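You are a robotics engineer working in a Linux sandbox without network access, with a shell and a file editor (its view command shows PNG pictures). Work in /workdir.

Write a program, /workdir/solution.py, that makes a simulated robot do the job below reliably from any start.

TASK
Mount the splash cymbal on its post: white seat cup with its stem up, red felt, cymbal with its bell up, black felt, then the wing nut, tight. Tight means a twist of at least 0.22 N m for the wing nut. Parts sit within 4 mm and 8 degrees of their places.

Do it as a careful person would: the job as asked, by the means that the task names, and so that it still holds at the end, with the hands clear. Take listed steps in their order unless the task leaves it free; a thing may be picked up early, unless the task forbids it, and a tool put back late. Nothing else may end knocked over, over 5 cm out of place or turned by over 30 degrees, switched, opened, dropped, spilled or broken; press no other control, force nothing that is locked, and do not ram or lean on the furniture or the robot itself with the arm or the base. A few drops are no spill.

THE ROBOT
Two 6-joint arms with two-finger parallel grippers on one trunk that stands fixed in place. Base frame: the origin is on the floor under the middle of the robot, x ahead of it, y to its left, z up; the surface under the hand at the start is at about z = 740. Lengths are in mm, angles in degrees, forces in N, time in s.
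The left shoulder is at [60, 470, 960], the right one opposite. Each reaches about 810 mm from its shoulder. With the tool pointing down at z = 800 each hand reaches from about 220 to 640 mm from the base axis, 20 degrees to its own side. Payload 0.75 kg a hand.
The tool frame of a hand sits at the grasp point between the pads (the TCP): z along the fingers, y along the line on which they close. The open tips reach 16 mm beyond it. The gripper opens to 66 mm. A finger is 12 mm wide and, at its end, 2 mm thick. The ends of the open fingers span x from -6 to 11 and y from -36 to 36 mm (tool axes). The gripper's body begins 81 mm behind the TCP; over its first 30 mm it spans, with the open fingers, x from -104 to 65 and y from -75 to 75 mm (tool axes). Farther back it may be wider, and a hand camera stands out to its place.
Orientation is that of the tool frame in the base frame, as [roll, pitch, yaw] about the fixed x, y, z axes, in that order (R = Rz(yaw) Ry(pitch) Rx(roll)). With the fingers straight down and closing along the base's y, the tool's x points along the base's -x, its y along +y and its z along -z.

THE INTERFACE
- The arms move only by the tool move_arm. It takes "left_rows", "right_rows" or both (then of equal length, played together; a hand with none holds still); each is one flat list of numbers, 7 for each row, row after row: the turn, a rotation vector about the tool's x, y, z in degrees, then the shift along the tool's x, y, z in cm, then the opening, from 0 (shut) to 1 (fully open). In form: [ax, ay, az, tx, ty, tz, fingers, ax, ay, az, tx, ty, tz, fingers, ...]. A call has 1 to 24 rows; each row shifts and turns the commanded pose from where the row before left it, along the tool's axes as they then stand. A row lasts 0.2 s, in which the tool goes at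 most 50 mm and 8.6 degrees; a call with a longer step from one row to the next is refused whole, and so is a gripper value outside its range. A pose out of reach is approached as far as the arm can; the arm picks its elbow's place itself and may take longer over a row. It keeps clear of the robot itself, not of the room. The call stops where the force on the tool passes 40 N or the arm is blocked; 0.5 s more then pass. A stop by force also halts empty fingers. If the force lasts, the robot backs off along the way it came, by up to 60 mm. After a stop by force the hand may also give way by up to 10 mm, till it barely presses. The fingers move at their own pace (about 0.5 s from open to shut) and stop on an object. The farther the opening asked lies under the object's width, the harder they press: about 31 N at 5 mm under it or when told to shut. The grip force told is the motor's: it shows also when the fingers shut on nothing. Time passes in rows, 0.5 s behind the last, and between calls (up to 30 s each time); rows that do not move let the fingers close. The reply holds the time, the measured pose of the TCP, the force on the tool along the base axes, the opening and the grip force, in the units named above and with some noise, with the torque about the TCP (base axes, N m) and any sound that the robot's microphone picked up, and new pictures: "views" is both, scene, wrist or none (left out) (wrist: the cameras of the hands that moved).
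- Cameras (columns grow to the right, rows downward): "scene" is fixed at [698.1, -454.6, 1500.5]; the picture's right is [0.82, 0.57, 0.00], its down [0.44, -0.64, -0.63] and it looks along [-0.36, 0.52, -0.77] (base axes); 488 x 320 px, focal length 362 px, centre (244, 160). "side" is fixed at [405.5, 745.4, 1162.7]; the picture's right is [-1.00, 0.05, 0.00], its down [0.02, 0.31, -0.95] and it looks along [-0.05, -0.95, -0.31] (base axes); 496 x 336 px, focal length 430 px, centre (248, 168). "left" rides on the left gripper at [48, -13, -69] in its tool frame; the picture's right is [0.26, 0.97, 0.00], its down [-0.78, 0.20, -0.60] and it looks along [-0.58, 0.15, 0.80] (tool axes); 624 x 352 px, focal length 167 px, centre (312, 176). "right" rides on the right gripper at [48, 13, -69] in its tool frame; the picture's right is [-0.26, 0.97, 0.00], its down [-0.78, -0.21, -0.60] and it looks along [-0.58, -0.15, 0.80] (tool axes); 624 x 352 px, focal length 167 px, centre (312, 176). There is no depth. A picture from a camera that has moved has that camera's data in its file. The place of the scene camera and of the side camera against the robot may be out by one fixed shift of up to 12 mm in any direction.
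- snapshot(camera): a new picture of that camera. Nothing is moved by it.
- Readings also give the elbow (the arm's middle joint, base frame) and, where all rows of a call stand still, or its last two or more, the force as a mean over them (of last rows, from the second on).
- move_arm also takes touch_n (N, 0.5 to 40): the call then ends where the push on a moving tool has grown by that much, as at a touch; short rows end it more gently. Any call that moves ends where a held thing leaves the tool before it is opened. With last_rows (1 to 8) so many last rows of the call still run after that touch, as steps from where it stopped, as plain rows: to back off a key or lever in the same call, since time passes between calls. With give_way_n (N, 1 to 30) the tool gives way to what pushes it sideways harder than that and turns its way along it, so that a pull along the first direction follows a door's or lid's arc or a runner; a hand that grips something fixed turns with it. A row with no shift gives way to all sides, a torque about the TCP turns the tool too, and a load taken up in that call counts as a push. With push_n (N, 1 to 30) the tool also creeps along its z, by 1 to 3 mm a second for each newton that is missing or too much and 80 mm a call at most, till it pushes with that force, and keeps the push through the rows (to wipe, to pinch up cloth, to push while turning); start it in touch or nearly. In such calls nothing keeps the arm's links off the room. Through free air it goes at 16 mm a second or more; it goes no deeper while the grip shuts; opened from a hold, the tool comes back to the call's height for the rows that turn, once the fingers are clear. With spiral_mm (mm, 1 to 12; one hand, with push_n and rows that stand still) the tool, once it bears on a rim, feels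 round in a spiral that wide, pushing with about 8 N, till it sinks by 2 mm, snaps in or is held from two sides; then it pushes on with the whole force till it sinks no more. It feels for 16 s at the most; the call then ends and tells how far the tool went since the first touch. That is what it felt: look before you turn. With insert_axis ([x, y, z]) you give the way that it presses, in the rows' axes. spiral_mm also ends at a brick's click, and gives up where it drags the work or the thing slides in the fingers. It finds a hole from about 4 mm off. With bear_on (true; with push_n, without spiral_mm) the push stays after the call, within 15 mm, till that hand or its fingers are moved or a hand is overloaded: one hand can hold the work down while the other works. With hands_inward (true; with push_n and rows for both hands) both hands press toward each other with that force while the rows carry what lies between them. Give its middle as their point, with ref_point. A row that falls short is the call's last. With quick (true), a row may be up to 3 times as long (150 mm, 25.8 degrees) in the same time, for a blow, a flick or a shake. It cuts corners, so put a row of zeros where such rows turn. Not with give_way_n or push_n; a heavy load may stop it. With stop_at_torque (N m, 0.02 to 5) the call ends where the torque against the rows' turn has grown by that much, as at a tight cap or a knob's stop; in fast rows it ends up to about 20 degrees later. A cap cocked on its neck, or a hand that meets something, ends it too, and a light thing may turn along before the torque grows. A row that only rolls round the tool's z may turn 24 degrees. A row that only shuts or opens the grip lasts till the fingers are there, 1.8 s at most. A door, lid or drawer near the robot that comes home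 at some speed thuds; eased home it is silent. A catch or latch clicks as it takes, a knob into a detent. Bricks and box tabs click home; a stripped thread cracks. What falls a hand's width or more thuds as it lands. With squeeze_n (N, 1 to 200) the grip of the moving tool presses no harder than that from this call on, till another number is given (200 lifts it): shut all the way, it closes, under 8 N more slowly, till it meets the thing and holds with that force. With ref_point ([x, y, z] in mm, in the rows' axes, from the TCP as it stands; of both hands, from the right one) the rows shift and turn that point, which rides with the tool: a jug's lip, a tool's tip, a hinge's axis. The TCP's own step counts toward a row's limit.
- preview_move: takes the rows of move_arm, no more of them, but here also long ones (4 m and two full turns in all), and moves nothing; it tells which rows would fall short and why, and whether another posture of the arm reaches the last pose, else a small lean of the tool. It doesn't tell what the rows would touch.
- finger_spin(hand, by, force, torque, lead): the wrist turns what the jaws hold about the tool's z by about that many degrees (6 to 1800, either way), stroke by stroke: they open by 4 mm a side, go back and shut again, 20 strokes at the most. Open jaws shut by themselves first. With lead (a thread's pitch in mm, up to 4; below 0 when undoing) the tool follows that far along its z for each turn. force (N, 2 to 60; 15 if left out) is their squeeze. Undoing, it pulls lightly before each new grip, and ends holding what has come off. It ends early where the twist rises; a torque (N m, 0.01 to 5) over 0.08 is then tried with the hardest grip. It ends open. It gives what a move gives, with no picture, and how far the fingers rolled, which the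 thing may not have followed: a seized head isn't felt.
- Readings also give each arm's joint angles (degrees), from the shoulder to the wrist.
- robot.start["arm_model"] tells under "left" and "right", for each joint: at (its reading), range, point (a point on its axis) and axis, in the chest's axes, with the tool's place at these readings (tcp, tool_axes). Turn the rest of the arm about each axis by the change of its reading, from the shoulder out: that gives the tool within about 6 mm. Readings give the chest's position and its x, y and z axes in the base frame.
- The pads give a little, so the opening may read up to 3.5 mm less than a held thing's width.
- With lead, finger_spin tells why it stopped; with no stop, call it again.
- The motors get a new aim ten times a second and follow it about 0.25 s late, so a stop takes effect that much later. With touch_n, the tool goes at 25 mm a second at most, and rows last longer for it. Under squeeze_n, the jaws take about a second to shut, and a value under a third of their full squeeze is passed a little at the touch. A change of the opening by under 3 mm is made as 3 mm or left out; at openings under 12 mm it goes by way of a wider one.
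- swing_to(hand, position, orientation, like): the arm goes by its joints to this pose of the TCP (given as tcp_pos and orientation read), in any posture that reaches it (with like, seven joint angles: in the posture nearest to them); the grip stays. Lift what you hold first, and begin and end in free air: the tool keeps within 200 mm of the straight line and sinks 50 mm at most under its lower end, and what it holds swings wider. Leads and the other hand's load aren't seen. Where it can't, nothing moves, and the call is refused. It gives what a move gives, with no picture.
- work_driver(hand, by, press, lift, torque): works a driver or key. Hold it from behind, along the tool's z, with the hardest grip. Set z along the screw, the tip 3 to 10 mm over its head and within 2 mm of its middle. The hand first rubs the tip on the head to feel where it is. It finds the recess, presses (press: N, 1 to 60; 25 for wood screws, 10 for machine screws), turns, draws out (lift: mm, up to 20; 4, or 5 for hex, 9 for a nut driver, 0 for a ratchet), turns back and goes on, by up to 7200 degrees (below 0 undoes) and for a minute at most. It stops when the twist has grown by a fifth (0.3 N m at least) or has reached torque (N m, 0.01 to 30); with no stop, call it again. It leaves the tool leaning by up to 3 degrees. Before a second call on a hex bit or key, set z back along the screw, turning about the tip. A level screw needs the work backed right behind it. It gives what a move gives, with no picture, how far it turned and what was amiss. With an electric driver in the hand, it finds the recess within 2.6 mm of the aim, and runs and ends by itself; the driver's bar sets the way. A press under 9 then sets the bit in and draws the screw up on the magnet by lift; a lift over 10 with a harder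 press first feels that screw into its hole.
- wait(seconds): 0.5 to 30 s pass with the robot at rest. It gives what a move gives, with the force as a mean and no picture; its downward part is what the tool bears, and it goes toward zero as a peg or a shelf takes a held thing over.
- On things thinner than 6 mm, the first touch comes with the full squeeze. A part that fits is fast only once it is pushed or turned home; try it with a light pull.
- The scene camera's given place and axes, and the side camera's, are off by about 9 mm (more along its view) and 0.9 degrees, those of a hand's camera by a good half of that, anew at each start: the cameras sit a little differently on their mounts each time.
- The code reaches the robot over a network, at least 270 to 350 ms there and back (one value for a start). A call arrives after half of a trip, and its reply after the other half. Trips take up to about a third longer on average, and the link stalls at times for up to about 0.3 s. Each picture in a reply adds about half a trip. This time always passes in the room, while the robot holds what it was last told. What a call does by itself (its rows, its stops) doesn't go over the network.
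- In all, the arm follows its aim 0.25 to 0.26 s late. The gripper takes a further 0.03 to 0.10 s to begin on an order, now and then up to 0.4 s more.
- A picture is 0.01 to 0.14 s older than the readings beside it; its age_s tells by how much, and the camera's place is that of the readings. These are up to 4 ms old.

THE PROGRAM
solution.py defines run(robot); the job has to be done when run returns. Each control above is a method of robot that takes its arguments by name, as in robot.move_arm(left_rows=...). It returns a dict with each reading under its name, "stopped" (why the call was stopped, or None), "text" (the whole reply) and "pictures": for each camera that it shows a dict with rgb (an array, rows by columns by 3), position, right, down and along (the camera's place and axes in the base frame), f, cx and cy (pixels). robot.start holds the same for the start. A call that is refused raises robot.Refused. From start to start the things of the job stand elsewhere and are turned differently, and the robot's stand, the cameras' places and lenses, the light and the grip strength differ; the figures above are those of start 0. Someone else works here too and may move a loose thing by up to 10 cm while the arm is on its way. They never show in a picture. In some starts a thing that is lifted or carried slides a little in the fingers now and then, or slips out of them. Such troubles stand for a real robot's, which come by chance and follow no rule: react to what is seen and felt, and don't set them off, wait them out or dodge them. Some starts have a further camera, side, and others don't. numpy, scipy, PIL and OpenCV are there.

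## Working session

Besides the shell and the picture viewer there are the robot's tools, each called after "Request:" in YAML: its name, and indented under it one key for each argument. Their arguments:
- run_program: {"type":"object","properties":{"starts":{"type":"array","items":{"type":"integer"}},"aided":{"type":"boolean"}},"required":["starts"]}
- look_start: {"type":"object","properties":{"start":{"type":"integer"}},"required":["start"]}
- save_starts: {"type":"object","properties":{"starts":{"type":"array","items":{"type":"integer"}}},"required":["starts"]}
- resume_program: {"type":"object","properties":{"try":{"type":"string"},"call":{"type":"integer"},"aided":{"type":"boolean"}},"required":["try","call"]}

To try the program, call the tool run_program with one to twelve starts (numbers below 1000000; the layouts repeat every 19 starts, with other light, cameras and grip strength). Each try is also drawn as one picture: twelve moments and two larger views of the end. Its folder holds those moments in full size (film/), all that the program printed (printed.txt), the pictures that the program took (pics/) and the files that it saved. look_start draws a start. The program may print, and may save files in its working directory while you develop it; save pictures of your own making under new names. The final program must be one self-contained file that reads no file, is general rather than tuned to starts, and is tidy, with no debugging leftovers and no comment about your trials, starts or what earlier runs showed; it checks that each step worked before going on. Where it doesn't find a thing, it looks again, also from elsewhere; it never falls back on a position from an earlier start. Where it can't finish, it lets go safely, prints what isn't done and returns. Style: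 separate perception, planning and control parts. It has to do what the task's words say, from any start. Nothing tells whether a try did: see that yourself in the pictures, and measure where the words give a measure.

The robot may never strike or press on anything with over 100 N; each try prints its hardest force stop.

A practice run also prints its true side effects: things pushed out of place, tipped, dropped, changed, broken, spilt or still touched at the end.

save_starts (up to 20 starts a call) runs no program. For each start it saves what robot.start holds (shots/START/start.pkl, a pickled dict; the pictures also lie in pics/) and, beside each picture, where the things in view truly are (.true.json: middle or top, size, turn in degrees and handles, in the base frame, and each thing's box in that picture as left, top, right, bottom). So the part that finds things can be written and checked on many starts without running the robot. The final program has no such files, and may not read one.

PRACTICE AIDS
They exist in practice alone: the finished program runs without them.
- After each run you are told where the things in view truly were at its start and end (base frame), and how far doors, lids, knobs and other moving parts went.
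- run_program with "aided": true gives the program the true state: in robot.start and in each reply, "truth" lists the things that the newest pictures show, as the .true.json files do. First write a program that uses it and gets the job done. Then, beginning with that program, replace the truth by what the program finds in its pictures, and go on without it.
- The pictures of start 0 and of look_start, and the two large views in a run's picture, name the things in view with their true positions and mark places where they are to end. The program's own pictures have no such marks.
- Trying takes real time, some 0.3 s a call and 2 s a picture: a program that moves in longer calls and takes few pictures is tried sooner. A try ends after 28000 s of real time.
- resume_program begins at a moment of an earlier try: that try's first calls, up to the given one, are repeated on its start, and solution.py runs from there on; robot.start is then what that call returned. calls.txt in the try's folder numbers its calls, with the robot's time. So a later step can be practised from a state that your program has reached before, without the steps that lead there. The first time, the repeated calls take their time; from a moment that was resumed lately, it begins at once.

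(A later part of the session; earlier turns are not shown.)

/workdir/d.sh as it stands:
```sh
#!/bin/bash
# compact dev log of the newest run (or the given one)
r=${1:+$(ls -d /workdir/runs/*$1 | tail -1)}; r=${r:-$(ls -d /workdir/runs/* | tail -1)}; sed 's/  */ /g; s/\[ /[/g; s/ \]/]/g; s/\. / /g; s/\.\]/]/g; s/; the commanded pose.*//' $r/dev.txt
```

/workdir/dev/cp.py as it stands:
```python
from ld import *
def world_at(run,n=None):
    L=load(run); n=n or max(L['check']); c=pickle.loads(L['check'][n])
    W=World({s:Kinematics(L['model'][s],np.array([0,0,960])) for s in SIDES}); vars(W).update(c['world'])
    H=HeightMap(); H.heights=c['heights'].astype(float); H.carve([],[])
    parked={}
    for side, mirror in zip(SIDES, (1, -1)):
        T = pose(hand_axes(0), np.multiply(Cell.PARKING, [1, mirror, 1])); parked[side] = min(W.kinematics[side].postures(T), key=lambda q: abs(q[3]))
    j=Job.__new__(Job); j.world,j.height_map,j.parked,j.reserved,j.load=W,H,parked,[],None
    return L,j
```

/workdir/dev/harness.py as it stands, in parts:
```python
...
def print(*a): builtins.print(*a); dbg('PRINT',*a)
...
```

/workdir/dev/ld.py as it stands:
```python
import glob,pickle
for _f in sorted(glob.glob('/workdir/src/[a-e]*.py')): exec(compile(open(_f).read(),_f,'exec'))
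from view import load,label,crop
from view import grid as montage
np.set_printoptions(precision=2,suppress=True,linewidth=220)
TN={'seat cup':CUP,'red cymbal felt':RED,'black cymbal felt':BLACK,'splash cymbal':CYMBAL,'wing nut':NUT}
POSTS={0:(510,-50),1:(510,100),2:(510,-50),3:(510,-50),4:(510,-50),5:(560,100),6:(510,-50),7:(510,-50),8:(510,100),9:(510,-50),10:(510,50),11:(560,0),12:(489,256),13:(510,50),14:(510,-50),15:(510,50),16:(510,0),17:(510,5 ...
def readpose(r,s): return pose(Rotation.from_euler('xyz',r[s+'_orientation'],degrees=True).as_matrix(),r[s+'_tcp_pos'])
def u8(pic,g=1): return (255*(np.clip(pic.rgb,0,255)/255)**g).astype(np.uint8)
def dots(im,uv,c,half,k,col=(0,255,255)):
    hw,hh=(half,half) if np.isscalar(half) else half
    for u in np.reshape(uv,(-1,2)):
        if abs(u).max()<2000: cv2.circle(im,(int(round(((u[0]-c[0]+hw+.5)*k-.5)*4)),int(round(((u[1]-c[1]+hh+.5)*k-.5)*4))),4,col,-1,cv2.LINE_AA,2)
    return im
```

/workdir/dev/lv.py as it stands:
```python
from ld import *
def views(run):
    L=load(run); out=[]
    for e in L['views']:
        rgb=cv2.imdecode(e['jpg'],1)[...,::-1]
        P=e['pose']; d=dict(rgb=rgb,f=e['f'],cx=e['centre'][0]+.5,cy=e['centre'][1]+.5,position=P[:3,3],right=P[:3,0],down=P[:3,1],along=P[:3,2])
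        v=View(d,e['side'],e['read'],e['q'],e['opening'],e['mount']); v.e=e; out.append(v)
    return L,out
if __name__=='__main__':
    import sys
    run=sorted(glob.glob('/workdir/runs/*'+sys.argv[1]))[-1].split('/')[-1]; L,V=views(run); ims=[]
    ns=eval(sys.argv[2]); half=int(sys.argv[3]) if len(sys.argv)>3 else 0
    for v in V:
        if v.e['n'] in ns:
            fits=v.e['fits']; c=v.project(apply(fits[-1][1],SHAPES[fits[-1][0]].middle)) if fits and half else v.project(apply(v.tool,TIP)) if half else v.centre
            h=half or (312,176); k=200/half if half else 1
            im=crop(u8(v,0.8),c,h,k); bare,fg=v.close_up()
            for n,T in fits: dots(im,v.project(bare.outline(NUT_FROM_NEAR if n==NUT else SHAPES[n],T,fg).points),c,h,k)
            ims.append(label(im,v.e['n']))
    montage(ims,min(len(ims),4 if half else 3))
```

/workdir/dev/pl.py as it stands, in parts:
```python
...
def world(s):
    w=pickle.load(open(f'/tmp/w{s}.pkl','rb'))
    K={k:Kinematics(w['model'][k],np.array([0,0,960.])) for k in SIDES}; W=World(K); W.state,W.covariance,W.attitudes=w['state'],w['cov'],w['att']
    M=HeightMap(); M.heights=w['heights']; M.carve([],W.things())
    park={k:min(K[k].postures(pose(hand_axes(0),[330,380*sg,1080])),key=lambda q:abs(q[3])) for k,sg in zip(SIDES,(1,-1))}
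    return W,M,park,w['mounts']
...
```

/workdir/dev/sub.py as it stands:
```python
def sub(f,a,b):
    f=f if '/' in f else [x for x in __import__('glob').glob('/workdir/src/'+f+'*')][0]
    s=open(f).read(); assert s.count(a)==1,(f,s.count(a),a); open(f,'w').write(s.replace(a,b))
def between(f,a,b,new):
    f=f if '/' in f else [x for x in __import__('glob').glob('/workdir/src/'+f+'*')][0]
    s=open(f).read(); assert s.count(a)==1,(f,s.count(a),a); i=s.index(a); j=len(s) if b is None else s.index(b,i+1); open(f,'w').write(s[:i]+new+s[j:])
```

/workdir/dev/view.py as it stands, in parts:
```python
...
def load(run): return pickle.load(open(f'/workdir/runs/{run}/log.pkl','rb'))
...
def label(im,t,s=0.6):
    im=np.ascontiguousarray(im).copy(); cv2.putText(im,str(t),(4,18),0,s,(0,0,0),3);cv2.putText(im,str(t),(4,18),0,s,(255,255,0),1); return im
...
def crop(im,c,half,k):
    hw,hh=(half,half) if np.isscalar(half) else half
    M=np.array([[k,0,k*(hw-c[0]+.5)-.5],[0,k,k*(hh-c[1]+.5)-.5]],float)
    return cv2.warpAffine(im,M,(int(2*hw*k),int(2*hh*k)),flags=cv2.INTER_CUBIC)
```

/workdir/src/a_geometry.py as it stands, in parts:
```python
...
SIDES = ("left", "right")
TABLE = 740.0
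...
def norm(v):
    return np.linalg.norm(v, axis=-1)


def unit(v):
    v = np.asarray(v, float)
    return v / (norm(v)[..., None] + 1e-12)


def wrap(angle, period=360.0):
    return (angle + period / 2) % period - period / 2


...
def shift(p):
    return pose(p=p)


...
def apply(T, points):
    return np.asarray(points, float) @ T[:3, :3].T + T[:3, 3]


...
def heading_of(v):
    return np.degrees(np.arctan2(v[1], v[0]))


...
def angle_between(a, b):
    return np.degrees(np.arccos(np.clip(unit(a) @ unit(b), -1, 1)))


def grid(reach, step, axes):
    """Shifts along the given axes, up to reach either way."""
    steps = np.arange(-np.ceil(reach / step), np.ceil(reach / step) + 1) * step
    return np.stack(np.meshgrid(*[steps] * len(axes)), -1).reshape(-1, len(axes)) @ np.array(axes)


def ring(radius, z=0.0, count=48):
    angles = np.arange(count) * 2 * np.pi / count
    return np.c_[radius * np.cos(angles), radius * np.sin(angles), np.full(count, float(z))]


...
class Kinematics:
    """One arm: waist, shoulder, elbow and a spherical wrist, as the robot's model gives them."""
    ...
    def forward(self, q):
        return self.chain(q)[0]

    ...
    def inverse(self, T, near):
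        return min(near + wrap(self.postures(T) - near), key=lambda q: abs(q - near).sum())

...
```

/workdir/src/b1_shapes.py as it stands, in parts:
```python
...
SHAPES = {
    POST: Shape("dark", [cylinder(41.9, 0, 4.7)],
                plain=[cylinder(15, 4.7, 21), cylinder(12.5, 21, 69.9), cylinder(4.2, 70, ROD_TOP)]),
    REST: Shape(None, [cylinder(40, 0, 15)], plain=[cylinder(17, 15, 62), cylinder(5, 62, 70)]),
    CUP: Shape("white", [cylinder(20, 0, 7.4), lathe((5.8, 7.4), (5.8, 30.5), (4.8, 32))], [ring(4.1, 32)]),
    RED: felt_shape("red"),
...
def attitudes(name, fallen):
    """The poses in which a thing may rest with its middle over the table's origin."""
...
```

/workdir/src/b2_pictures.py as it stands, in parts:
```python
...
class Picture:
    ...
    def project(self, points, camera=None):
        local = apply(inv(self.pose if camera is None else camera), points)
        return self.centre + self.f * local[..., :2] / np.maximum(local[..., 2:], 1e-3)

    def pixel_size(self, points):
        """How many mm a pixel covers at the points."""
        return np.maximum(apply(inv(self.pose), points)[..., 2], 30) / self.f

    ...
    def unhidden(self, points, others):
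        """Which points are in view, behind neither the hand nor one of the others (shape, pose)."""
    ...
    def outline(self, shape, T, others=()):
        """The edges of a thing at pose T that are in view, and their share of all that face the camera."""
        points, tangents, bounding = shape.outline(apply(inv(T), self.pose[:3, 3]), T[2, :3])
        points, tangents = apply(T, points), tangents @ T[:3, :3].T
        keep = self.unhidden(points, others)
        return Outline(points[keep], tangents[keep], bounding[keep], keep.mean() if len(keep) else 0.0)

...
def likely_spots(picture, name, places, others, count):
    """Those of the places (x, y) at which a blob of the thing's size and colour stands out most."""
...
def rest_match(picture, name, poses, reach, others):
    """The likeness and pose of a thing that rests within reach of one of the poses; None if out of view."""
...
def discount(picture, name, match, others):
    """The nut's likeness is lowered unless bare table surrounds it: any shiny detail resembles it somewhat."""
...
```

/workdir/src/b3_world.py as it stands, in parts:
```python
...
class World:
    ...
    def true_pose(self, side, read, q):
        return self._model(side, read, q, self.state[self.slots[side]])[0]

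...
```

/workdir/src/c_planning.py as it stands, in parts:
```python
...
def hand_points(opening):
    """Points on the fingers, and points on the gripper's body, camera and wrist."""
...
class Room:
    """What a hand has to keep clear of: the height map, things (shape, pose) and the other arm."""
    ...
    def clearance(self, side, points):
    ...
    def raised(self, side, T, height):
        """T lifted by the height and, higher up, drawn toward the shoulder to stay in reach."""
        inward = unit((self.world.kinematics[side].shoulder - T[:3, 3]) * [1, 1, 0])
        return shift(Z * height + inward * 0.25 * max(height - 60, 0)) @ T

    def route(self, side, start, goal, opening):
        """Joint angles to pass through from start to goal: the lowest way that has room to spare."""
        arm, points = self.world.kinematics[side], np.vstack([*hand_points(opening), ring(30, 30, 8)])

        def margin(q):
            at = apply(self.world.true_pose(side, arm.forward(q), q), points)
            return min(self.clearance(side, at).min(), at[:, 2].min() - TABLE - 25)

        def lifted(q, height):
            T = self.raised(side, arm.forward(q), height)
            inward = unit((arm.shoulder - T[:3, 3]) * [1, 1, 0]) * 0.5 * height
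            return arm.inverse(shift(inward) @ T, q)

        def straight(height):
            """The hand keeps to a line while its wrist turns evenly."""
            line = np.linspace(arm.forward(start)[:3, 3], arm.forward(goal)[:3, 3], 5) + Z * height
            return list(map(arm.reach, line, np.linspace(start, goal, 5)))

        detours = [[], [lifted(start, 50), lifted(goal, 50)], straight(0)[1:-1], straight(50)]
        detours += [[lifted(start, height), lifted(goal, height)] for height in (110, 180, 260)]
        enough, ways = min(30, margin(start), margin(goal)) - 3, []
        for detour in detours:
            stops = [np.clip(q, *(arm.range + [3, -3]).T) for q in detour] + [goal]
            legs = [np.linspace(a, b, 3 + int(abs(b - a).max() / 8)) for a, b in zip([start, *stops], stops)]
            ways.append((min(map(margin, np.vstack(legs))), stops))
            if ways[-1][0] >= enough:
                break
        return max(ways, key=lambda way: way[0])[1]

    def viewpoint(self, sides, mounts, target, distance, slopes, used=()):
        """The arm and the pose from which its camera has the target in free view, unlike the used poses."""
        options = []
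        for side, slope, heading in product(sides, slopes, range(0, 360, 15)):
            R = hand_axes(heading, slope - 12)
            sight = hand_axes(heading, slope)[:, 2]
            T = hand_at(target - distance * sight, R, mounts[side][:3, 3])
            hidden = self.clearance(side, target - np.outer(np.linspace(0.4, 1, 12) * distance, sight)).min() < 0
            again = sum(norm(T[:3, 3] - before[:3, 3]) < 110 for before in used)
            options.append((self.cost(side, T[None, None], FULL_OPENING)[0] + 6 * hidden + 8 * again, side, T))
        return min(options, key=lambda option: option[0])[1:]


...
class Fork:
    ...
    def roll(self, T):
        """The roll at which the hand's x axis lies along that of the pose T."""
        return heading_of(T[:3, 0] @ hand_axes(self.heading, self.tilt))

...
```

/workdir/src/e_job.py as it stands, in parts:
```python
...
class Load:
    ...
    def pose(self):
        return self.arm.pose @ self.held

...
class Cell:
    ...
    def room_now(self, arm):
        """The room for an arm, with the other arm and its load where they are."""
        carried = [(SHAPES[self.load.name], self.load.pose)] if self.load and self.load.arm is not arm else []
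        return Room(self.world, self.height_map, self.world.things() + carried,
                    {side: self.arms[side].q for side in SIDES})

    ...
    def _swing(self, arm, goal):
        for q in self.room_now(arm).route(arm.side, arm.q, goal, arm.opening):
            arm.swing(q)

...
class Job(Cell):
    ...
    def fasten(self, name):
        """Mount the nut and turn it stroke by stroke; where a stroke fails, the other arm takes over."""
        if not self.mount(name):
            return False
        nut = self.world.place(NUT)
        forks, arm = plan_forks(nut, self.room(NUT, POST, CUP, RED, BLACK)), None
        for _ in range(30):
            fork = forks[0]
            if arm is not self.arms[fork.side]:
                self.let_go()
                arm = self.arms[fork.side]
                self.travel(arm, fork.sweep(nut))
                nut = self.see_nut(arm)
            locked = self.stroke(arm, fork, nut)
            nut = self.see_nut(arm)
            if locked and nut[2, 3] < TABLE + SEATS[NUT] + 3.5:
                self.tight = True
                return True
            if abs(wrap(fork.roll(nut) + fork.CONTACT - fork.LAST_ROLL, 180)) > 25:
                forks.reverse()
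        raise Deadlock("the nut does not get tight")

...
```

Request:
run_program:
  starts: [80,84,85,86,87]
  aided: true

```text
start 80: the program ran to its end; ended at 527 s after 296 calls; force stops 0; side effects: none; picture: runs/060_start80/film.png
truly, at the start (base frame, mm): seat cup middle [487.0, 168.0, 756.0], turned 114.0 degrees; red cymbal felt middle [587.0, -141.0, 746.0], turned 157.0 degrees; splash cymbal middle [450.0, 50.0, 794.0], turned -75.0 degrees; black cymbal felt middle [392.0, -307.0, 746.0], turned -177.0 degrees; wing nut middle [417.0, -55.0, 750.0], turned 54.0 degrees; cymbal rest middle [450.0, 50.0, 775.0], turned -75.0 degrees; brass base plate middle [450.0, -465.0, 761.0], turned -90.0 degrees; pickup cover middle [555.0, -465.0, 748.0], turned -93.0 degrees; pickup leaflet middle [724.0, -380.0, 873.0], turned -90.0 degrees
truly, at the end (base frame, mm): seat cup middle [760.0, -141.0, 753.0], turned -112.0 degrees; red cymbal felt middle [587.0, -141.0, 746.0], turned 157.0 degrees; splash cymbal middle [450.0, 50.0, 794.0], turned -75.0 degrees; black cymbal felt middle [392.0, -307.0, 746.0], turned -177.0 degrees; wing nut middle [370.0, 105.0, 753.0], turned 9.0 degrees; brass base plate middle [450.0, -465.0, 761.0], turned -90.0 degrees; white spacer middle [430.0, -605.0, 747.0], turned -90.0 degrees; pickup cover middle [555.0, -465.0, 748.0], turned -93.0 degrees
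wing nut: test drop; trying again
seat cup: test drop; trying again
Stopped: the seat cup was not found. Not done: seat cup not mounted, red felt not mounted, cymbal not mounted, black felt not mounted, wing nut not mounted, wing nut not tight.

start 84: the program ran to its end; ended at 1123 s after 520 calls; force stops 1, the hardest at 79 N; side effects: none; picture: runs/060_start84/film.png
truly, at the start (base frame, mm): seat cup middle [599.0, 33.0, 756.0], turned -119.0 degrees; red cymbal felt middle [504.0, -110.0, 746.0], turned 108.0 degrees; splash cymbal middle [430.0, 313.0, 794.0], turned -126.0 degrees; black cymbal felt middle [537.0, 188.0, 746.0], turned -50.0 degrees; wing nut middle [396.0, 138.0, 750.0], turned 88.0 degrees; cymbal rest middle [430.0, 313.0, 775.0], turned -126.0 degrees
truly, at the end (base frame, mm): seat cup middle [510.0, 100.0, 826.0], turned -163.0 degrees; red cymbal felt middle [509.0, 100.0, 824.0], turned -129.0 degrees; splash cymbal middle [509.0, 100.0, 822.0], turned -115.0 degrees; black cymbal felt middle [509.0, 101.0, 838.0], turned -147.0 degrees; wing nut middle [510.0, 100.0, 856.0], turned 103.0 degrees; white spacer middle [430.0, -455.0, 747.0], turned -90.0 degrees; cymbal rest middle [428.0, 314.0, 775.0], turned -126.0 degrees; brass base plate middle [450.0, -315.0, 761.0], turned -90.0 degrees; pickup cover middle [555.0, -315.0, 748.0], turned -93.0 degrees
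wing nut: test drop; trying again
seat cup: test drop; trying again
red felt: test drop; trying again
red felt: stopped (left hand): the force on the tool passed its limit at 79 N (the readings are from after the stop); the commanded pose is now the measured one; trying again

start 85: the program ran to its end; ended at 1105 s after 669 calls; force stops 0; side effects: none; picture: runs/060_start85/film.png
truly, at the start (base frame, mm): seat cup middle [475.0, -286.0, 756.0], turned -122.0 degrees; red cymbal felt middle [363.0, -40.0, 746.0], turned 60.0 degrees; splash cymbal middle [436.0, 119.0, 794.0], turned -103.0 degrees; black cymbal felt middle [424.0, -45.0, 746.0], turned 175.0 degrees; wing nut middle [469.0, -143.0, 750.0], turned -148.0 degrees; cymbal rest middle [436.0, 119.0, 775.0], turned -103.0 degrees; brass base plate middle [450.0, -465.0, 761.0], turned -90.0 degrees; pickup cover middle [555.0, -465.0, 748.0], turned -93.0 degrees; pickup leaflet middle [724.0, -380.0, 873.0], turned -90.0 degrees
truly, at the end (base frame, mm): seat cup middle [607.0, -351.0, 753.0], turned 83.0 degrees; red cymbal felt middle [363.0, -40.0, 746.0], turned 60.0 degrees; splash cymbal middle [436.0, 119.0, 794.0], turned -103.0 degrees; black cymbal felt middle [497.0, -269.0, 746.0], turned 30.0 degrees; wing nut middle [489.0, -330.0, 751.0], turned 77.0 degrees; brass base plate middle [450.0, -465.0, 761.0], turned -90.0 degrees; white spacer middle [430.0, -605.0, 747.0], turned -90.0 degrees; pickup cover middle [555.0, -465.0, 748.0], turned -93.0 degrees
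truly, parts that move: teal tape mailer tuck flap turns from 90 (shut) to 0 (open) degrees: -0 at the start, -0 to -0 on the way, -0 at the end; teal tape mailer right lid wing turns from 90 (shut) to 0 (open) degrees: 0 at the start, 0 to 0 on the way, 0 at the end
wing nut: it is no longer where it was; trying again
wing nut: test drop; trying again
wing nut: the grip missed; trying again
wing nut: it is no longer where it was; trying again
wing nut: the grip missed; trying again
wing nut: the grip missed; trying again
black felt: test drop; trying again
seat cup: it is no longer where it was; trying again
seat cup: the grip missed; trying again
seat cup: test drop; trying again
Stopped: the seat cup was not found. Not done: seat cup not mounted, red felt not mounted, cymbal not mounted, black felt not mounted, wing nut not mounted, wing nut not tight.

start 86: the program ran to its end; ended at 920 s after 526 calls; force stops 0; side effects: none; picture: runs/060_start86/film.png
truly, at the start (base frame, mm): seat cup middle [475.0, -29.0, 756.0], turned -168.0 degrees; red cymbal felt middle [437.0, -123.0, 746.0], turned 44.0 degrees; splash cymbal middle [386.0, 237.0, 794.0], turned -105.0 degrees; black cymbal felt middle [518.0, -148.0, 746.0], turned -63.0 degrees; wing nut middle [357.0, -26.0, 750.0], turned 26.0 degrees; cymbal rest middle [386.0, 237.0, 775.0], turned -105.0 degrees; brass base plate middle [450.0, -365.0, 761.0], turned -90.0 degrees; pickup cover middle [555.0, -365.0, 748.0], turned -93.0 degrees
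truly, at the end (base frame, mm): seat cup middle [510.0, 50.0, 826.0], turned -143.0 degrees; red cymbal felt middle [510.0, 50.0, 824.0], turned 53.0 degrees; splash cymbal middle [511.0, 50.0, 822.0], turned -103.0 degrees; black cymbal felt middle [510.0, 50.0, 838.0], turned -7.0 degrees; wing nut middle [189.0, 36.0, 751.0], turned 69.0 degrees; white spacer middle [430.0, -505.0, 747.0], turned -90.0 degrees; brass base plate middle [450.0, -365.0, 761.0], turned -90.0 degrees; cymbal rest middle [386.0, 238.0, 775.0], turned -105.0 degrees; pickup cover middle [555.0, -365.0, 748.0], turned -93.0 degrees
truly, parts that move: teal tape mailer tuck flap turns from 90 (shut) to 0 (open) degrees: -0 at the start, -0 to -0 on the way, -0 at the end; teal tape mailer right lid wing turns from 90 (shut) to 0 (open) degrees: 0 at the start, 0 to 0 on the way, 0 at the end; teal tape mailer lid turns from 90 (shut) to 0 (open) degrees: -0 at the start, -0 to -0 on the way, -0 at the end
wing nut: test drop; trying again
seat cup: test drop; trying again
red felt: test drop; trying again
wing nut: test drop; trying again
Stopped: the wing nut was not found. Not done: wing nut not mounted, wing nut not tight.

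start 87: the program ran to its end; ended at 1443 s after 700 calls; force stops 1, the hardest at 40 N; side effects: none; picture: runs/060_start87/film.png
truly, at the start (base frame, mm): seat cup middle [425.0, -221.0, 756.0], turned 179.0 degrees; red cymbal felt middle [416.0, -61.0, 746.0], turned -175.0 degrees; splash cymbal middle [538.0, 202.0, 794.0], turned -84.0 degrees; black cymbal felt middle [429.0, -151.0, 746.0], turned -163.0 degrees; wing nut middle [494.0, 73.0, 750.0], turned -152.0 degrees; cymbal rest middle [538.0, 202.0, 775.0], turned -84.0 degrees
truly, at the end (base frame, mm): seat cup middle [560.0, -1.0, 826.0], turned 52.0 degrees; red cymbal felt middle [560.0, 0.0, 824.0], turned -144.0 degrees; splash cymbal middle [560.0, 0.0, 822.0], turned 59.0 degrees; black cymbal felt middle [560.0, -1.0, 837.0], turned -138.0 degrees; wing nut middle [560.0, 0.0, 856.0], turned 33.0 degrees; brass base plate middle [500.0, -415.0, 761.0], turned -90.0 degrees
wing nut: test drop; trying again
seat cup: test drop; trying again
red felt: test drop; trying again
black felt: test drop; trying again
```

```bash
cd /workdir; export OMP_NUM_THREADS=1; ./d.sh 060_start84 | grep -B16 -A8 -m1 "passed its limit" | cut -c1-190; echo; ./d.sh 060_start87 | grep -B10 -A4 -m1 "force on" | cut -c1-190
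```

```text
#153 look r [488 -125 909] corr [-0.4 -0.7 0.5] 
#155 look r [507 -110 808] corr [0.1 -0.8 -0.1] PR
#157 look r [507 -109 774] corr [-0 -0.1 -0.1] PR
#158 move r contact [506.5 -109.9 758.7] miss [0 0.1 -0.3 0.1 -0.2 -0.4] F [-2.8 -2.3 2.7]
#159 grip 33.3
#161 grip 32.2
#162 look r [506 -109 797] corr [0.1 0.1 0.1] P
#162 hand red felt 0.89 d [0.5 0.5 -0 -0 -0.1 -1.5] [512 -108.7 785.2] y-0 t1 true [503 -110 785] y107 t0 z39 op 32.2
#164 PRINT DROP red felt [520 45.9 887.3]
#165 ! move_arm heard: thud
#166 grip 0.0
#166 PRINT red felt: test drop; trying again
#167 grip 0.0
#175 look l [485 51 830] corr [0.2 -0.2 -0.5] PYCR
#175 match red felt [0.86, 0.63] [522.3 46.1 746] y0 t0 true [510 44 749] y136 t11 z-1
#175 PLAN red felt right 10 w33 t49 h80 at [522.3 46.1] -> (array([385., 0]), 'up') t49 h110
#176 ! swing_to stopped (left hand): the force on the tool passed its limit at 79 N (the readings are from stopped (left hand): the force on the tool passed its limit at 79 N (the readings a
#176 PRINT red felt: stopped (left hand): the force on the tool passed its limit at 79 N (the readings are from after the stop)
#177 move l [504.4 127.2 915.7] miss [0.6 0.5 -0.5 -1.1 0.2 -5] F [-1 -0.5 -2.7]
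#179 route 3
#184 look l [473 49 823] corr [0.6 0.2 -0.2] PYCr
#184 match red felt [0.82, 0.46] [523.2 46.1 746] y-0 t0 true [510 44 749] y136 t11 z-1
#184 PLAN red felt right 10 w33 t49 h80 at [523.2 46.1] -> (array([385., 0]), 'up') t49 h110
#184 route 3
#190 look r [509 24 909] corr [0.9 1 -0.7] PYC

#528 look r [560 -0 871] corr [-0.5 0.1 -0] YB
#528 onpost wing nut 0.50 [-0.8 0.3 1.4] y111 t2 true [560 0 858] y-70 t0 z105
#530 settle [0.6 -0.3 1.8] [0.6 -0.3 1.8]
#539 stroke r False from -60 -13:0.07 36:0.04 84:0.06 131:0.07 155:0.03 off [-1.1 1.3 3.8]
#540 look r [561 -1 871] corr [-0.1 -0.1 -0] YB
#540 onpost wing nut 0.48 [-0.4 0.1 0.9] y109 t2 true [560 0 857] y109 t0 z105
#551 stroke r False from -59 -12:0.05 36:0.03 84:0.10 132:0.08 155:0.03 off [-1.3 1 2.5]
#552 look r [561 -1 870] corr [0.4 -0.4 0] YB
#552 onpost wing nut 0.40 [-0.2 -0.3 0.4] y110 t1 true [560 0 857] y-70 t0 z104
#554 settle [0.7 -1.2 -1.9] [0.7 -1.2 -1.9]
#557 ! move_arm stopped in row 1 (right hand): the force on the tool passed its limit at 40 N (the reading
#558 move r contact [555.6 0.2 863.6] miss [-0.3 1.1 -0.1 -5.6 1.5 -3] F [-8 -2.9 -1.2]
#562 ! move_arm stopped in row 4 (right hand): the held thing left the tool
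#563 stroke r False from -60 -60:-0.04! -21:-0.01 27:0.10 75:0.11 off [5.3 -3 9.2]
#564 look r [566 -4 876] corr [-0.6 0.5 -0.1] YB
```

```bash
cd /workdir/dev; export OMP_NUM_THREADS=1; cat j1.py; python j1.py 060_start87 right 540 566 | cut -c1-200; cd ..; ./d.sh 060_start87 | grep -E "forks|stroke" | cut -c1-170 | tail -12
```

```text
from ld import *
import sys
L=load(sys.argv[1]); side=sys.argv[2]; a,b=map(int,sys.argv[3:5]); n0=int(sys.argv[5]) if len(sys.argv)>5 else 0
K=Kinematics(L['model'][side],np.array([0,0,960.])); cmd=None
for i,(name,k,r) in enumerate(L['calls']):
    n=i+1+n0
    if name=='swing_to' and k['hand']==side: cmd=pose(Rotation.from_euler('xyz',k['orientation'],degrees=True).as_matrix(),k['position'])
    elif name=='move_arm' and side+'_rows' in k and cmd is not None:
        for row in np.reshape(k[side+'_rows'],(-1,7)): cmd=cmd@pose(rot(row[:3]),row[3:6]*10)
    else: continue
    T=readpose(r,side); q=K.inverse(T,np.array(r[side+'_joint angles'])[K.JOINTS])
    if r.get('stopped'): cmd=T
    if a<=n<=b:
        aim=K.inverse(cmd,q); g=K.gravity(q); sag=np.array([0,0.15+0.17*g[0],0.1*g[1],0,0,0]); fr=np.array([0.17,0.6+0.075*abs(g[0]),0.45,0.2,0.25,0.22])
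        print(n,name[:4],len(k.get(side+'_rows',[]))//7,T[:3,3].round(1),'q',q[:3].round(2),'lead',((aim+sag-q)/fr).round(1),'op',r[side+'_opening'],'F',r[side+'_contact_force'],round(r[side+'_ft_torque'][2],2),'STOP' if r.get('stopped') else '')
541 move 10 [553.5   2.1 870.7] q [44.34 53.67 46.52] lead [-0.4  0.1 -0.  -0.1 -1.2 -1.4] op 66.0 F [-3.2, -3.2, -1.4] 0.0 
542 move 2 [554.    2.2 867.5] q [44.39 54.14 46.16] lead [ 1.1  0.9 -0.3 -1.4 -2.6  1.1] op 66.0 F [-5.2, -6.0, 0.9] -0.03 
543 swin 0 [554.1   2.2 867.6] q [44.43 54.12 46.2 ] lead [-0.3 -0.   0.   1.5  0.2 -0.7] op 66.0 F [-0.1, -0.1, -0.4] -0.01 
544 move 1 [549.3   3.3 865. ] q [44.68 54.21 46.15] lead [-1.8 -0.1  0.1 -1.  -3.5 -0.5] op 30.7 F [-4.7, -3.1, -0.9] -0.02 
545 move 24 [554.7   0.6 867.7] q [44.28 54.07 46.19] lead [ 0.6  0.   0.   1.1 -0.9  1.6] op 29.7 F [-2.5, -2.4, -1.2] 0.03 
546 move 24 [554.7   0.3 867.7] q [44.25 54.04 46.24] lead [ 0.8  0.1 -0.1  0.7 -1.   2.2] op 30.0 F [0.1, -1.6, -0.3] 0.0 
547 move 24 [554.3   0.2 867.9] q [44.26 53.94 46.38] lead [ 0.7  0.1 -0.4  0.6 -1.   3.1] op 30.0 F [0.1, -1.2, 2.3] 0.06 
548 move 24 [551.7   2.7 868.4] q [44.54 53.89 46.36] lead [-1.   0.2 -0.3  0.1 -1.4  1.4] op 29.7 F [-4.2, -3.5, -0.4] 0.07 
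549 move 12 [552.3   3.5 870.2] q [44.49 53.84 46.21] lead [-0.7  0.2  0.  -1.3 -1.   2.4] op 29.7 F [-1.4, 0.2, 1.0] 0.03 
550 move 4 [553.    3.4 870.5] q [44.5  53.79 46.36] lead [-0.7  0.2 -0.3  0.1  0.3 -2.2] op 29.7 F [-0.3, -0.1, -1.0] 0.02 
551 move 1 [553.2   3.5 870.5] q [44.47 53.85 46.23] lead [-0.6  0.2 -0.  -0.4  0.1 -1.4] op 65.7 F [1.6, 1.4, 0.8] -0.04 
553 move 10 [553.1   2.7 870.5] q [44.44 53.9  46.03] lead [-0.4  0.2  0.4 -0.5 -1.7 -2.1] op 65.7 F [-3.2, -2.0, -0.9] -0.01 
554 move 2 [554.6   1.6 865.6] q [44.45 54.21 46.42] lead [ 0.3  0.8  1.3  1.7 -1.6 -0.9] op 65.7 F [-0.3, 0.4, 1.2] 0.03 
555 swin 0 [554.2   1.1 865.1] q [44.45 54.22 46.42] lead [-0.1 -0.   0.1  0.7 -0.9 -0.5] op 65.7 F [1.8, 0.7, -0.5] -0.03 
556 move 1 [548.9   3.3 863.2] q [44.84 54.19 46.58] lead [-2.4  0.  -0.2 -0.9 -3.3 -0.6] op 31.0 F [-4.5, -0.1, 0.8] -0.06 
557 move 24 [548.2   4.1 863.7] q [44.89 54.11 46.66] lead [0.  1.3 0.9 0.  0.  0. ] op 30.7 F [1.3, 1.2, 4.5] -0.02 STOP
558 move 13 [548.4   4.2 864.3] q [44.83 54.1  46.58] lead [-3.1  0.4 -0.5 -1.4 -4.2 -3.4] op 31.7 F [-8.0, -2.9, -1.2] -0.09 
559 move 24 [555.5   4.  871.3] q [44.44 53.97 46.07] lead [-0.8  0.5  0.6 -0.  -0.3  1. ] op 30.4 F [1.7, 1.3, -0.8] 0.0 
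560 move 24 [556.9   2.8 873.9] q [44.31 53.76 46.03] lead [-0.1  0.6  0.7  0.7 -0.7  2.7] op 29.4 F [-0.8, 1.8, 2.8] 0.09 
561 move 24 [558.5  -1.7 874.9] q [44.01 53.48 46.22] lead [ 1.6  0.8  0.3  2.  -3.   2.6] op 30.7 F [-5.3, -7.5, -0.3] 0.12 
562 move 4 [559.3   0.2 876.5] q [43.99 53.49 46.11] lead [0.  1.3 0.9 0.  0.  0. ] op 29.0 F [-0.1, 0.3, -0.9] -0.01 STOP
563 move 1 [559.2   0.1 876.7] q [44.02 53.45 46.13] lead [-0.2  1.4  0.8  0.6 -0.1  0.1] op 65.7 F [-1.4, -1.9, 0.1] -0.05 
566 move 4 [558.5  -0.7 915. ] q [44.   51.86 41.7 ] lead [ 0.   0.4 -2.1 -0.9  3.4  1. ] op 65.7 F [-0.8, 0.0, -1.5] -0.02 
#551 stroke r False from -59 -12:0.05 36:0.03 84:0.10 132:0.08 155:0.03 off [-1.3 1 2.5]
#563 stroke r False from -60 -60:-0.04! -21:-0.01 27:0.10 75:0.11 off [5.3 -3 9.2]
#580 stroke l False from -67 -20:0.10 27:0.42 66:0.17 off [0.8 -1.1 4.2]
#596 stroke r False from -68 -21:0.12 28:0.04 41:0.21! off [0.3 -2.5 2.1]
#610 stroke l False from -95 -48:0.43 off [-4.3 -0.4 -3.4]
#618 stroke l False from -71 -25:0.18 off [-0.6 0.2 1.7]
#628 stroke l False from -68 -23:0.36 -11:-0.01! off [10.4 3.1 9.7]
#649 stroke l False from -69 -49:0.16! -55:0.11 -54:0.22 -52:0.27 -50:0.30 -48:0.20 -45:0.21 -43:0.25 -41:0.14 -40:0.27 -38:0.39 -23:0.03! off [10.1 1.6 3.3]
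#662 stroke l False from -69 -23:0.20 25:0.09 74:0.04 122:-0.00 154:0.22 off [4.1 3.5 13.3]
#672 stroke l False from -68 -21:0.21 off [1.3 0.1 4.3]
#680 stroke l False from -68 -22:0.33 off [1.6 -0.5 4.7]
#695 stroke l True from -69 -30:0.18! -33:0.08 -31:0.25 -30:0.37 -29:0.57 -27:0.60 -26:0.87 off [3.9 0.3 6.4]
```

```bash
cd /workdir; for r in runs/05[0-9]* runs/060*; do [ -f $r/dev.txt ] && n=$(grep -c ' stroke' $r/dev.txt) && [ $n -gt 0 ] && echo -n "$(basename $r | sed s/_start/:/)=$n$(grep -m1 forks $r/dev.txt | sed -E "s/.*forks \[\('(.)[a-z]*', ([0-9]+).*/\1\2/") "; done; echo; grep -h "force on the tool" runs/05[0-9]*/dev.txt runs/060*/dev.txt | grep -v PRINT | cut -c1-130
```

```text
050:0=13r14 050:14=14r14 050:18=15l15 051:1=14l11 051:10=15l19 051:3=14r15 051:4=14r14 051:5=14l16 051:6=15r15 052:2=14r12 052:57=13r14 052:58=15l12 052:60=15r14 052:61=13r15 052:62=14l16 054:63=14r15 054:64=17r17 054:65=14l13 054:66=15r16 054:67=14l19 054:69=14l0 054:70=13l17 057:68=21r33 057:71=14r15 057:72=14l20 057:73=14l24 057:74=15l15 057:75=14l15 058:65=16l13 058:76=13r14 058:77=14l8 058:78=14r13 058:79=14r15 058:81=14l16 058:82=14r16 059:83=14r17 060:84=14l11 060:87=26r33 
#271   ! move_arm stopped in row 24 (right hand): the force on the tool passed its limit at 40 N (the readin
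#408   ! move_arm stopped in row 3 (left hand): the force on the tool passed its limit at 40 N (the readings
#176   ! swing_to stopped (left hand): the force on the tool passed its limit at 79 N (the readings are from stopped (left hand): 
#557   ! move_arm stopped in row 1 (right hand): the force on the tool passed its limit at 40 N (the reading
```

```bash
cd /workdir; export OMP_NUM_THREADS=1; cat > /tmp/e1.py <<'E'
import sys; sys.path.insert(0,'dev')
from sub import *
between('c','    def route(','    def viewpoint(','''    def spare(self, side, way, points):
        """The room that points of the hand have to spare on a way through joint angles.

        They need 27 mm all round; close to the way's ends, a little less than they have there will do.
        """
        arm, q = self.world.kinematics[side], [way[0]]
        for a, b in zip(way, way[1:]):
            q += list(np.linspace(a, b, 2 + int(max(abs(b - a) / [2.5, 2.5, 2.5, 7, 7, 12])))[1:])
        at = np.array([apply(self.world.true_pose(side, arm.forward(angles), angles), points) for angles in q])
        margin = np.minimum(self.clearance(side, at), at[..., 2] - TABLE - 25)
        needed = np.minimum(*(margin[end] - 3 + 0.15 * norm(at - at[end]) for end in (0, -1)))
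        return (margin - np.minimum(needed, 27)).min()

    def route(self, side, start, goal, opening, loaded):
        """Joint angles to pass through from start to goal: the lowest way that has room to spare."""
        arm, points = self.world.kinematics[side], np.vstack([*hand_points(opening), ring(30, 30, 8 * loaded)])

        def lifted(height):
            poses = [self.raised(side, arm.forward(q), height) for q in (start, goal)]
            inward = [unit((arm.shoulder - T[:3, 3]) * [1, 1, 0]) * 0.5 * height for T in poses]
            return [arm.inverse(shift(step) @ T, q) for step, T, q in zip(inward, poses, (start, goal))]

        def straight(height):
            """The hand keeps to a line while its wrist turns evenly."""
            line = np.linspace(arm.forward(start)[:3, 3], arm.forward(goal)[:3, 3], 5) + Z * height
            return list(map(arm.reach, line, np.linspace(start, goal, 5)))

        ways = []
        for detour in ([], lifted(50), straight(0)[1:-1], straight(50), lifted(110), straight(110),
                       lifted(180), lifted(260)):
            stops = [np.clip(q, *(arm.range + [3, -3]).T) for q in detour] + [goal]
            ways.append((self.spare(side, [start, *stops], points), stops))
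            if ways[-1][0] >= 0:
                break
        return max(ways, key=lambda way: way[0])[1]

''')
sub('e','''        for q in self.room_now(arm).route(arm.side, arm.q, goal, arm.opening):''','''        loaded = bool(self.load) and self.load.arm is arm
        for q in self.room_now(arm).route(arm.side, arm.q, goal, arm.opening, loaded):''')
sub('e','        for _ in range(30):\n','        for _ in range(40):\n')
sub('e','''            if abs(wrap(fork.roll(nut) + fork.CONTACT - fork.LAST_ROLL, 180)) > 25:
                forks.reverse()
''','''            lag = wrap(fork.roll(nut) + fork.CONTACT - fork.LAST_ROLL, 180)
            if abs(lag) > 25 or fork.roll(arm.pose) < fork.LAST_ROLL - 60:
                forks.reverse()
''')
E
python /tmp/e1.py; sed -i "s/^hook(Room,'route'.*/hook(Room,'spare',lambda r,*a: _S.setdefault('sp',[]).append(round(r))); hook(Room,'route',lambda r,*a: (len(r)>1 or _S['sp'][-1]<0) and dbg('  route',len(r),_S['sp']),lambda *a:_S.update(sp=[]))/" dev/harness.py; cd dev; cat > t_rt2.py <<'E'
from cp import *
import sys,time
# replay the routes of a run: consecutive swings of one arm are one route
for run in sys.argv[1:]:
    L=load(run); _,j=world_at(run,min(L['check'])); W=j.world; last={}; out=[]; grp=None; th={}
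    for i,(n,k,r) in enumerate(L['calls']+[('x',{},{})],1):
        if grp and (n!='swing_to' or k['hand']!=grp[0]):
            s,q0,op,i0,cnt,g=grp; grp=None
            if abs(last[s][0]-q0).max()>5:
                th=[e for e in L['views'] if e['n']<=i0 and 'things' in e]
                if th:
                    room=Room(W,j.height_map,[(SHAPES[a],T) for a,T in th[-1]['things'].items()],j.parked); sp=[]; o=room.spare
                    room.spare=lambda *a: (sp.append(o(*a)),sp[-1])[1]
                    t=time.time(); st=room.route(s,q0,last[s][0],op,bool(g>2.5 and op>4))
                    out.append(f"{i0}{s[0]}:{cnt}>{len(st)}"+(f"{np.round(sp).astype(int).tolist()}" if max(sp)<0 or len(sp)>3 else '')+(f"({time.time()-t:.1f}s)" if time.time()-t>.7 else ''))
        if n=='swing_to':
            s=k['hand']
            if not grp and s in last: grp=[s,last[s][0],last[s][1],i,0,last[s][2]]
            if grp: grp[4]+=1
        for s in SIDES:
            if s+'_joint angles' in r: last[s]=(np.array(r[s+'_joint angles'])[Kinematics.JOINTS],r[s+'_opening'],r[s+'_grip_force'])
    print(run,' '.join(out))
E
python t_rt2.py 060_start84 058_start79
```

```text
060_start84 4l:1>1 6l:1>1 8l:1>1 10l:1>1 12l:1>1 14l:1>1 15r:1>1 17r:1>1 19r:1>1 21r:1>1 23r:1>1 25r:1>1 27r:1>1 28l:1>1 31l:1>1 44l:1>1 52l:1>1 55l:3>1 70l:3>3 77l:1>1 80l:1>1 81r:3>3 96r:1>1 103r:1>1 106r:1>1 107l:1>1 110l:3>6[-16, 0, -12, 4] 115l:6>6[-24, 0, -7, 4] 121r:3>1 138r:1>3 151r:1>3 164r:1>1 172r:1>1 173l:1>3 176l:1>3 180l:3>3 185l:3>3 188r:1>1 201r:1>1 206r:1>1 207l:1>1 210l:1>1 223l:1>3 234l:3>3 239l:1>1 242l:1>1 245l:4>4 261r:1>1 276r:1>1 277l:3>1 293l:1>3 304l:1>1 317l:1>3 331l:1>1 520l:1>3
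058_start79 4l:1>1 6l:1>1 8l:1>1 10l:1>1 12l:1>1 14l:1>1 15r:1>1 17r:1>1 19r:1>1 21r:1>1 23r:1>1 25r:1>1 27r:3>3 32r:1>1 35r:1>1 48r:1>1 53r:1>1 54l:1>1 57l:1>1 58r:1>1 71r:1>1 76r:1>1 77l:1>1 80l:1>1 81r:3>1 96r:1>1 101r:1>1 104r:1>1 117r:1>1 128r:3>1 143r:3>3 156r:3>3 161r:1>1 162l:1>1 165l:1>1 166r:1>1 169r:1>1 182l:1>1 197l:1>1 198r:2>1 212r:1>1 223r:1>1 236r:1>3 250r:1>1 425r:1>1
```

```bash
cd /workdir/dev; export OMP_NUM_THREADS=1; cat > t_lost.py <<'E'
from lv import *
import sys
run,name,n0=sys.argv[1],sys.argv[2],int(sys.argv[3]); name={'cup':CUP,'nut':NUT,'red':RED,'black':BLACK}[name]
L,V=views(run); ims=[]
for v in V:
    if v.e['n']<n0 or 'things' not in v.e: continue
    t=v.e['truth'][name]; c=np.array(t['centre'],float); uv=v.project(c[None])[0]
    others=[(SHAPES[k],T) for k,T in v.e['things'].items() if k!=name]
    if t['n']!=v.e['n'] or not v.unhidden(c[None],others)[0] or v.pixel_size(c)>2.5: continue
    places=c[:2]+grid(30,6,np.eye(2)); sp=likely_spots(v,name,places,others,1)
    m=rest_match(v,name,[shift([*c[:2],0])@T for T in attitudes(name,True)],12,others)
    if not m: continue
    print(v.e['n'],f'px {v.pixel_size(c):.1f} spot',[s-c[:2] for s in sp],f'score {m.score:.2f} disc {discount(v,name,m,others).score:.2f} t{angle_between(m.pose[:3,2],Z):.0f} y{heading_of(m.pose[:3,0]):.0f} true y{t["yaw"]:.0f} t{t["tilt"]:.0f}',c)
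    im=crop(u8(v,0.8),uv,40,3.5); dots(im,v.project(v.outline(SHAPES[name],m.pose,others).points),uv,40,3.5); ims.append(label(im,v.e['n']))
    if len(ims)>=8: break
montage(ims,4)
E
cd ..; ./d.sh 060_start85 | grep -E "PRINT|PLAN" | cut -c1-140; cd dev; python t_lost.py 060_start85 cup 480
```

```text
#32 PLAN cymbal right 90 45 45 3
#32 PLAN cymbal right -90 70 65 3
#32 PLAN wing nut right 14 w45.5 t18 h121 at [477.1 -152.1] -> (array([483.8, -280.8]), 'lie') t18 h60
#40 PRINT wing nut: it is no longer where it was; trying again
#58 PLAN wing nut right 22 w45.5 t18 h-58 at [565.8 -173.3] -> (array([485.7, -281.7]), 'lie') t18 h-110
#90 PLAN wing nut right 15 w45.5 t18 h-120 at [494.2 -269.1] -> (array([483.8, -280.8]), 'lie') t18 h60
#104 PRINT DROP wing nut [475.7 -277.7 903.8]
#106 PRINT wing nut: test drop; trying again
#122 PLAN wing nut right 25 w45.5 t0 h-33 at [434.3 -324.1] -> (array([483.8, -280.8]), 'lie') t0 h-135
#153 PLAN wing nut right 36 w14L t15 h-70 at [494.4 -313.6] -> (array([477.7, -267.7]), 'lie') t15 h50
#164 PRINT wing nut: the grip missed; trying again
#172 PLAN wing nut right 31 w13 t54 h-54 at [507.6 -322.2] -> (array([297.7, 152.2]), 'lie') t34 h80
#184 PRINT wing nut: it is no longer where it was; trying again
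#193 PLAN wing nut right 36 w14L t15 h-80 at [472.9 -329.3] -> (array([496.1, -280.9]), 'lie') t15 h50
#219 PLAN wing nut right 30 w13 t34 h-98 at [514.6 -270.2] -> (array([297.7, 152.2]), 'lie') t34 h80
#231 PRINT wing nut: the grip missed; trying again
#237 PLAN wing nut right 35 w14L t0 h18 at [500.8 -269.8] -> (array([489.4, -282.5]), 'lie') t0 h12
#264 PLAN wing nut right 39 w45.5 t42 h-69 at [497 -281.8] -> (array([490 , -282.5]), 'lie') t42 h-100
#275 PRINT wing nut: the grip missed; trying again
#275 PLAN black felt right 6 w33 t16 h-0 at [423.8 -43.9] -> (array([490., -270]), 'up') t16 h-130
#289 PRINT DROP black felt [443 -121 893.3]
#291 PRINT black felt: test drop; trying again
#302 PLAN black felt right 6 w33 t16 h-10 at [443.1 -123.3] -> (array([490., -270]), 'up') t16 h-130
#468 PLAN seat cup right 0 w37 t15 h-80 at [477 -286.3] -> post t15 h40
#474 PRINT seat cup: it is no longer where it was; trying again
#480 PLAN seat cup right 0 w37 t15 h-90 at [499.4 -296.7] -> post t15 h40
#492 PRINT seat cup: the grip missed; trying again
#506 PLAN seat cup right 0 w37 t15 h-90 at [525.4 -323.5] -> post t15 h40
#522 PRINT DROP seat cup [496.5 -332.8 942.7]
#524 PRINT seat cup: test drop; trying again
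#663 PRINT Stopped: the seat cup was not found Not done: seat cup not mounted, red felt not mounted, cymbal not mounted, black felt not moun
480 px 0.9 spot [array([ 0., -6.])] score 0.78 disc 0.78 t0 y0 true y-74 t0 [ 498. -298.  756.]
483 px 1.1 spot [array([6., 0.])] score 0.54 disc 0.54 t0 y-0 true y-74 t0 [ 498. -298.  756.]
485 px 0.7 spot [array([-18., -18.])] score 0.47 disc 0.47 t0 y0 true y-74 t0 [ 498. -298.  756.]
487 px 0.6 spot [array([ 12., -12.])] score 0.52 disc 0.52 t0 y-0 true y-74 t0 [ 498. -298.  756.]
500 px 1.0 spot [array([0., 6.])] score 0.66 disc 0.66 t0 y-0 true y-86 t0 [ 524. -325.  756.]
503 px 1.5 spot [array([0., 0.])] score 0.80 disc 0.80 t121 y60 true y-86 t0 [ 524. -325.  756.]
506 px 0.9 spot [array([0., 0.])] score 0.90 disc 0.90 t0 y0 true y-86 t0 [ 524. -325.  756.]
511 px 1.1 spot [array([0., 0.])] score 0.88 disc 0.88 t0 y-0 true y-86 t0 [ 524. -325.  756.]
```

```bash
cd /workdir; ./d.sh 060_start85 | sed -n 1,34p | cut -c1-150; ./d.sh 060_start85 | grep -E "^#(27[5-9]|[34][0-9][0-9]) " | grep -E "STEP|find|match|PRINT" | grep -v False | cut -c1-150 | head -30
```

```text
#26 find post [504.7 -68.2 742.3] y0 t0 
#26 find cymbal [420.6 99 793.7] y0 t0 true [436 119 794] y-103 t0 z44
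#26 find red felt [364.4 -46.8 746] y0 t0 true [363 -40 746] y60 t0 z0
#26 find black felt [426.5 -58.1 746] y0 t0 true [424 -45 746] y175 t0 z0
#26 find seat cup [471.5 -301.4 756] y0 t0 true [475 -286 756] y-122 t0 z0
#26 look l [362 306 1048] corr [2 5.5 -1.3] PY
#26 look l [400 131 1047] corr [-2.9 -2.7 1.7] PYBC
#26 look l [403 92 1039] corr [1.3 0 -0.3] YRB
#26 look l [470 139 1043] corr [-0.1 0.3 0.5] PYBC
#26 look l [401 92 1039] corr [0.7 -0.3 0.5] PYRBC
#26 look l [337 -21 1039] corr [-0.8 0 -0.3] PYRBC
#26 look r [358 -297 1057] corr [-1.8 2.6 7.7] PC
#26 look r [400 -127 1052] corr [2.3 1.3 -7.2] PYRBC
#26 look r [400 -86 1043] corr [1.6 -0 -0.4] PRBC
#26 look r [470 -136 1047] corr [0 0.5 1.3] PYBC
#26 look r [399 -87 1043] corr [-0.1 -0.2 -0.5] PYRB
#26 look r [331 24 1043] corr [-0.7 0.6 0.5] PYRBC
#26 find wing nut [471.5 -142.5 750.5] y-150 t90 true [469 -143 750] y-148 t90 z0
#27 route 3
#32 look l [426 -101 833] corr [0.6 -0.8 -1.7] PBC
#32 match wing nut [0.23, 0.63] [470.8 -141.4 750.5] y-149 t90 true [469 -143 750] y-148 t90 z0
#32 PLAN cymbal right 90 45 45 3
#32 PLAN cymbal right -90 70 65 3
#32 STEP wing nut make_ready
#32 PLAN wing nut right 14 w45.5 t18 h121 at [477.1 -152.1] -> (array([483.8, -280.8]), 'lie') t18 h60
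#32 route 3
#38 look r [452 -149 911] corr [1 -0.2 -0.4] PYRB
#38 match wing nut [0.53] [470.7 -141.8 750.5] y-147 t90 true [469 -143 750] y-148 t90 z0
#40 look r [469 -135 813] corr [0.5 -0 0] PYRB
#40 match wing nut [0.02] [476.1 -145.7 750.5] y-135 t90 true [521 -155 751] y-149 t90 z-1
#40 PRINT wing nut: it is no longer where it was; trying again
#44 route 3
#49 look l [424 -100 836] corr [0.2 -0 0.2] PBC
#49 match wing nut [0.02, 0.05] [486.9 -143.2 750.5] y-171 t90 true [557 -165 750] y-145 t90 z0
#275 PRINT wing nut: the grip missed; trying again
#275 STEP black felt make_ready
#302 match black felt [0.98, 0.56] [443.1 -123.3 746] y0 t0 true [443 -124 746] y138 t0 z0
#326 match black felt [0.45, 0.66] [486 -273.1 758.7] y145 t90 true [488 -272 757] y2 t44 z-5
#332 find black felt [488.7 -267.3 758.7] y0 t90 true [488 -272 757] y2 t44 z-5
#335 match black felt [0.5, 0.63] [488.7 -270.2 758.7] y-48 t90 true [488 -272 757] y2 t44 z-5
#352 find black felt [488.2 -269.7 758.7] y-168 t90 true [488 -272 757] y2 t44 z-5
#360 match black felt [0.51, 0.65] [488.3 -270.9 758.7] y-47 t90 true [488 -272 757] y2 t44 z-5
#381 find black felt [488.6 -269 758.7] y-168 t90 true [488 -272 757] y2 t44 z-5
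#387 match black felt [0.51, 0.63] [488.8 -270.4 758.7] y-46 t90 true [488 -272 757] y2 t44 z-5
#468 STEP seat cup mount
#474 match seat cup [0.05] [470.3 -279.7 756] y-12 t0 true [498 -298 756] y-74 t0 z0
#474 PRINT seat cup: it is no longer where it was; trying again
#480 match seat cup [0.77, 0.57] [499.4 -296.7 756] y0 t0 true [498 -298 756] y-74 t0 z0
#485 match seat cup [0.48] [500 -296.2 756] y-8 t0 true [498 -298 756] y-74 t0 z0
#492 PRINT seat cup: the grip missed; trying again
```

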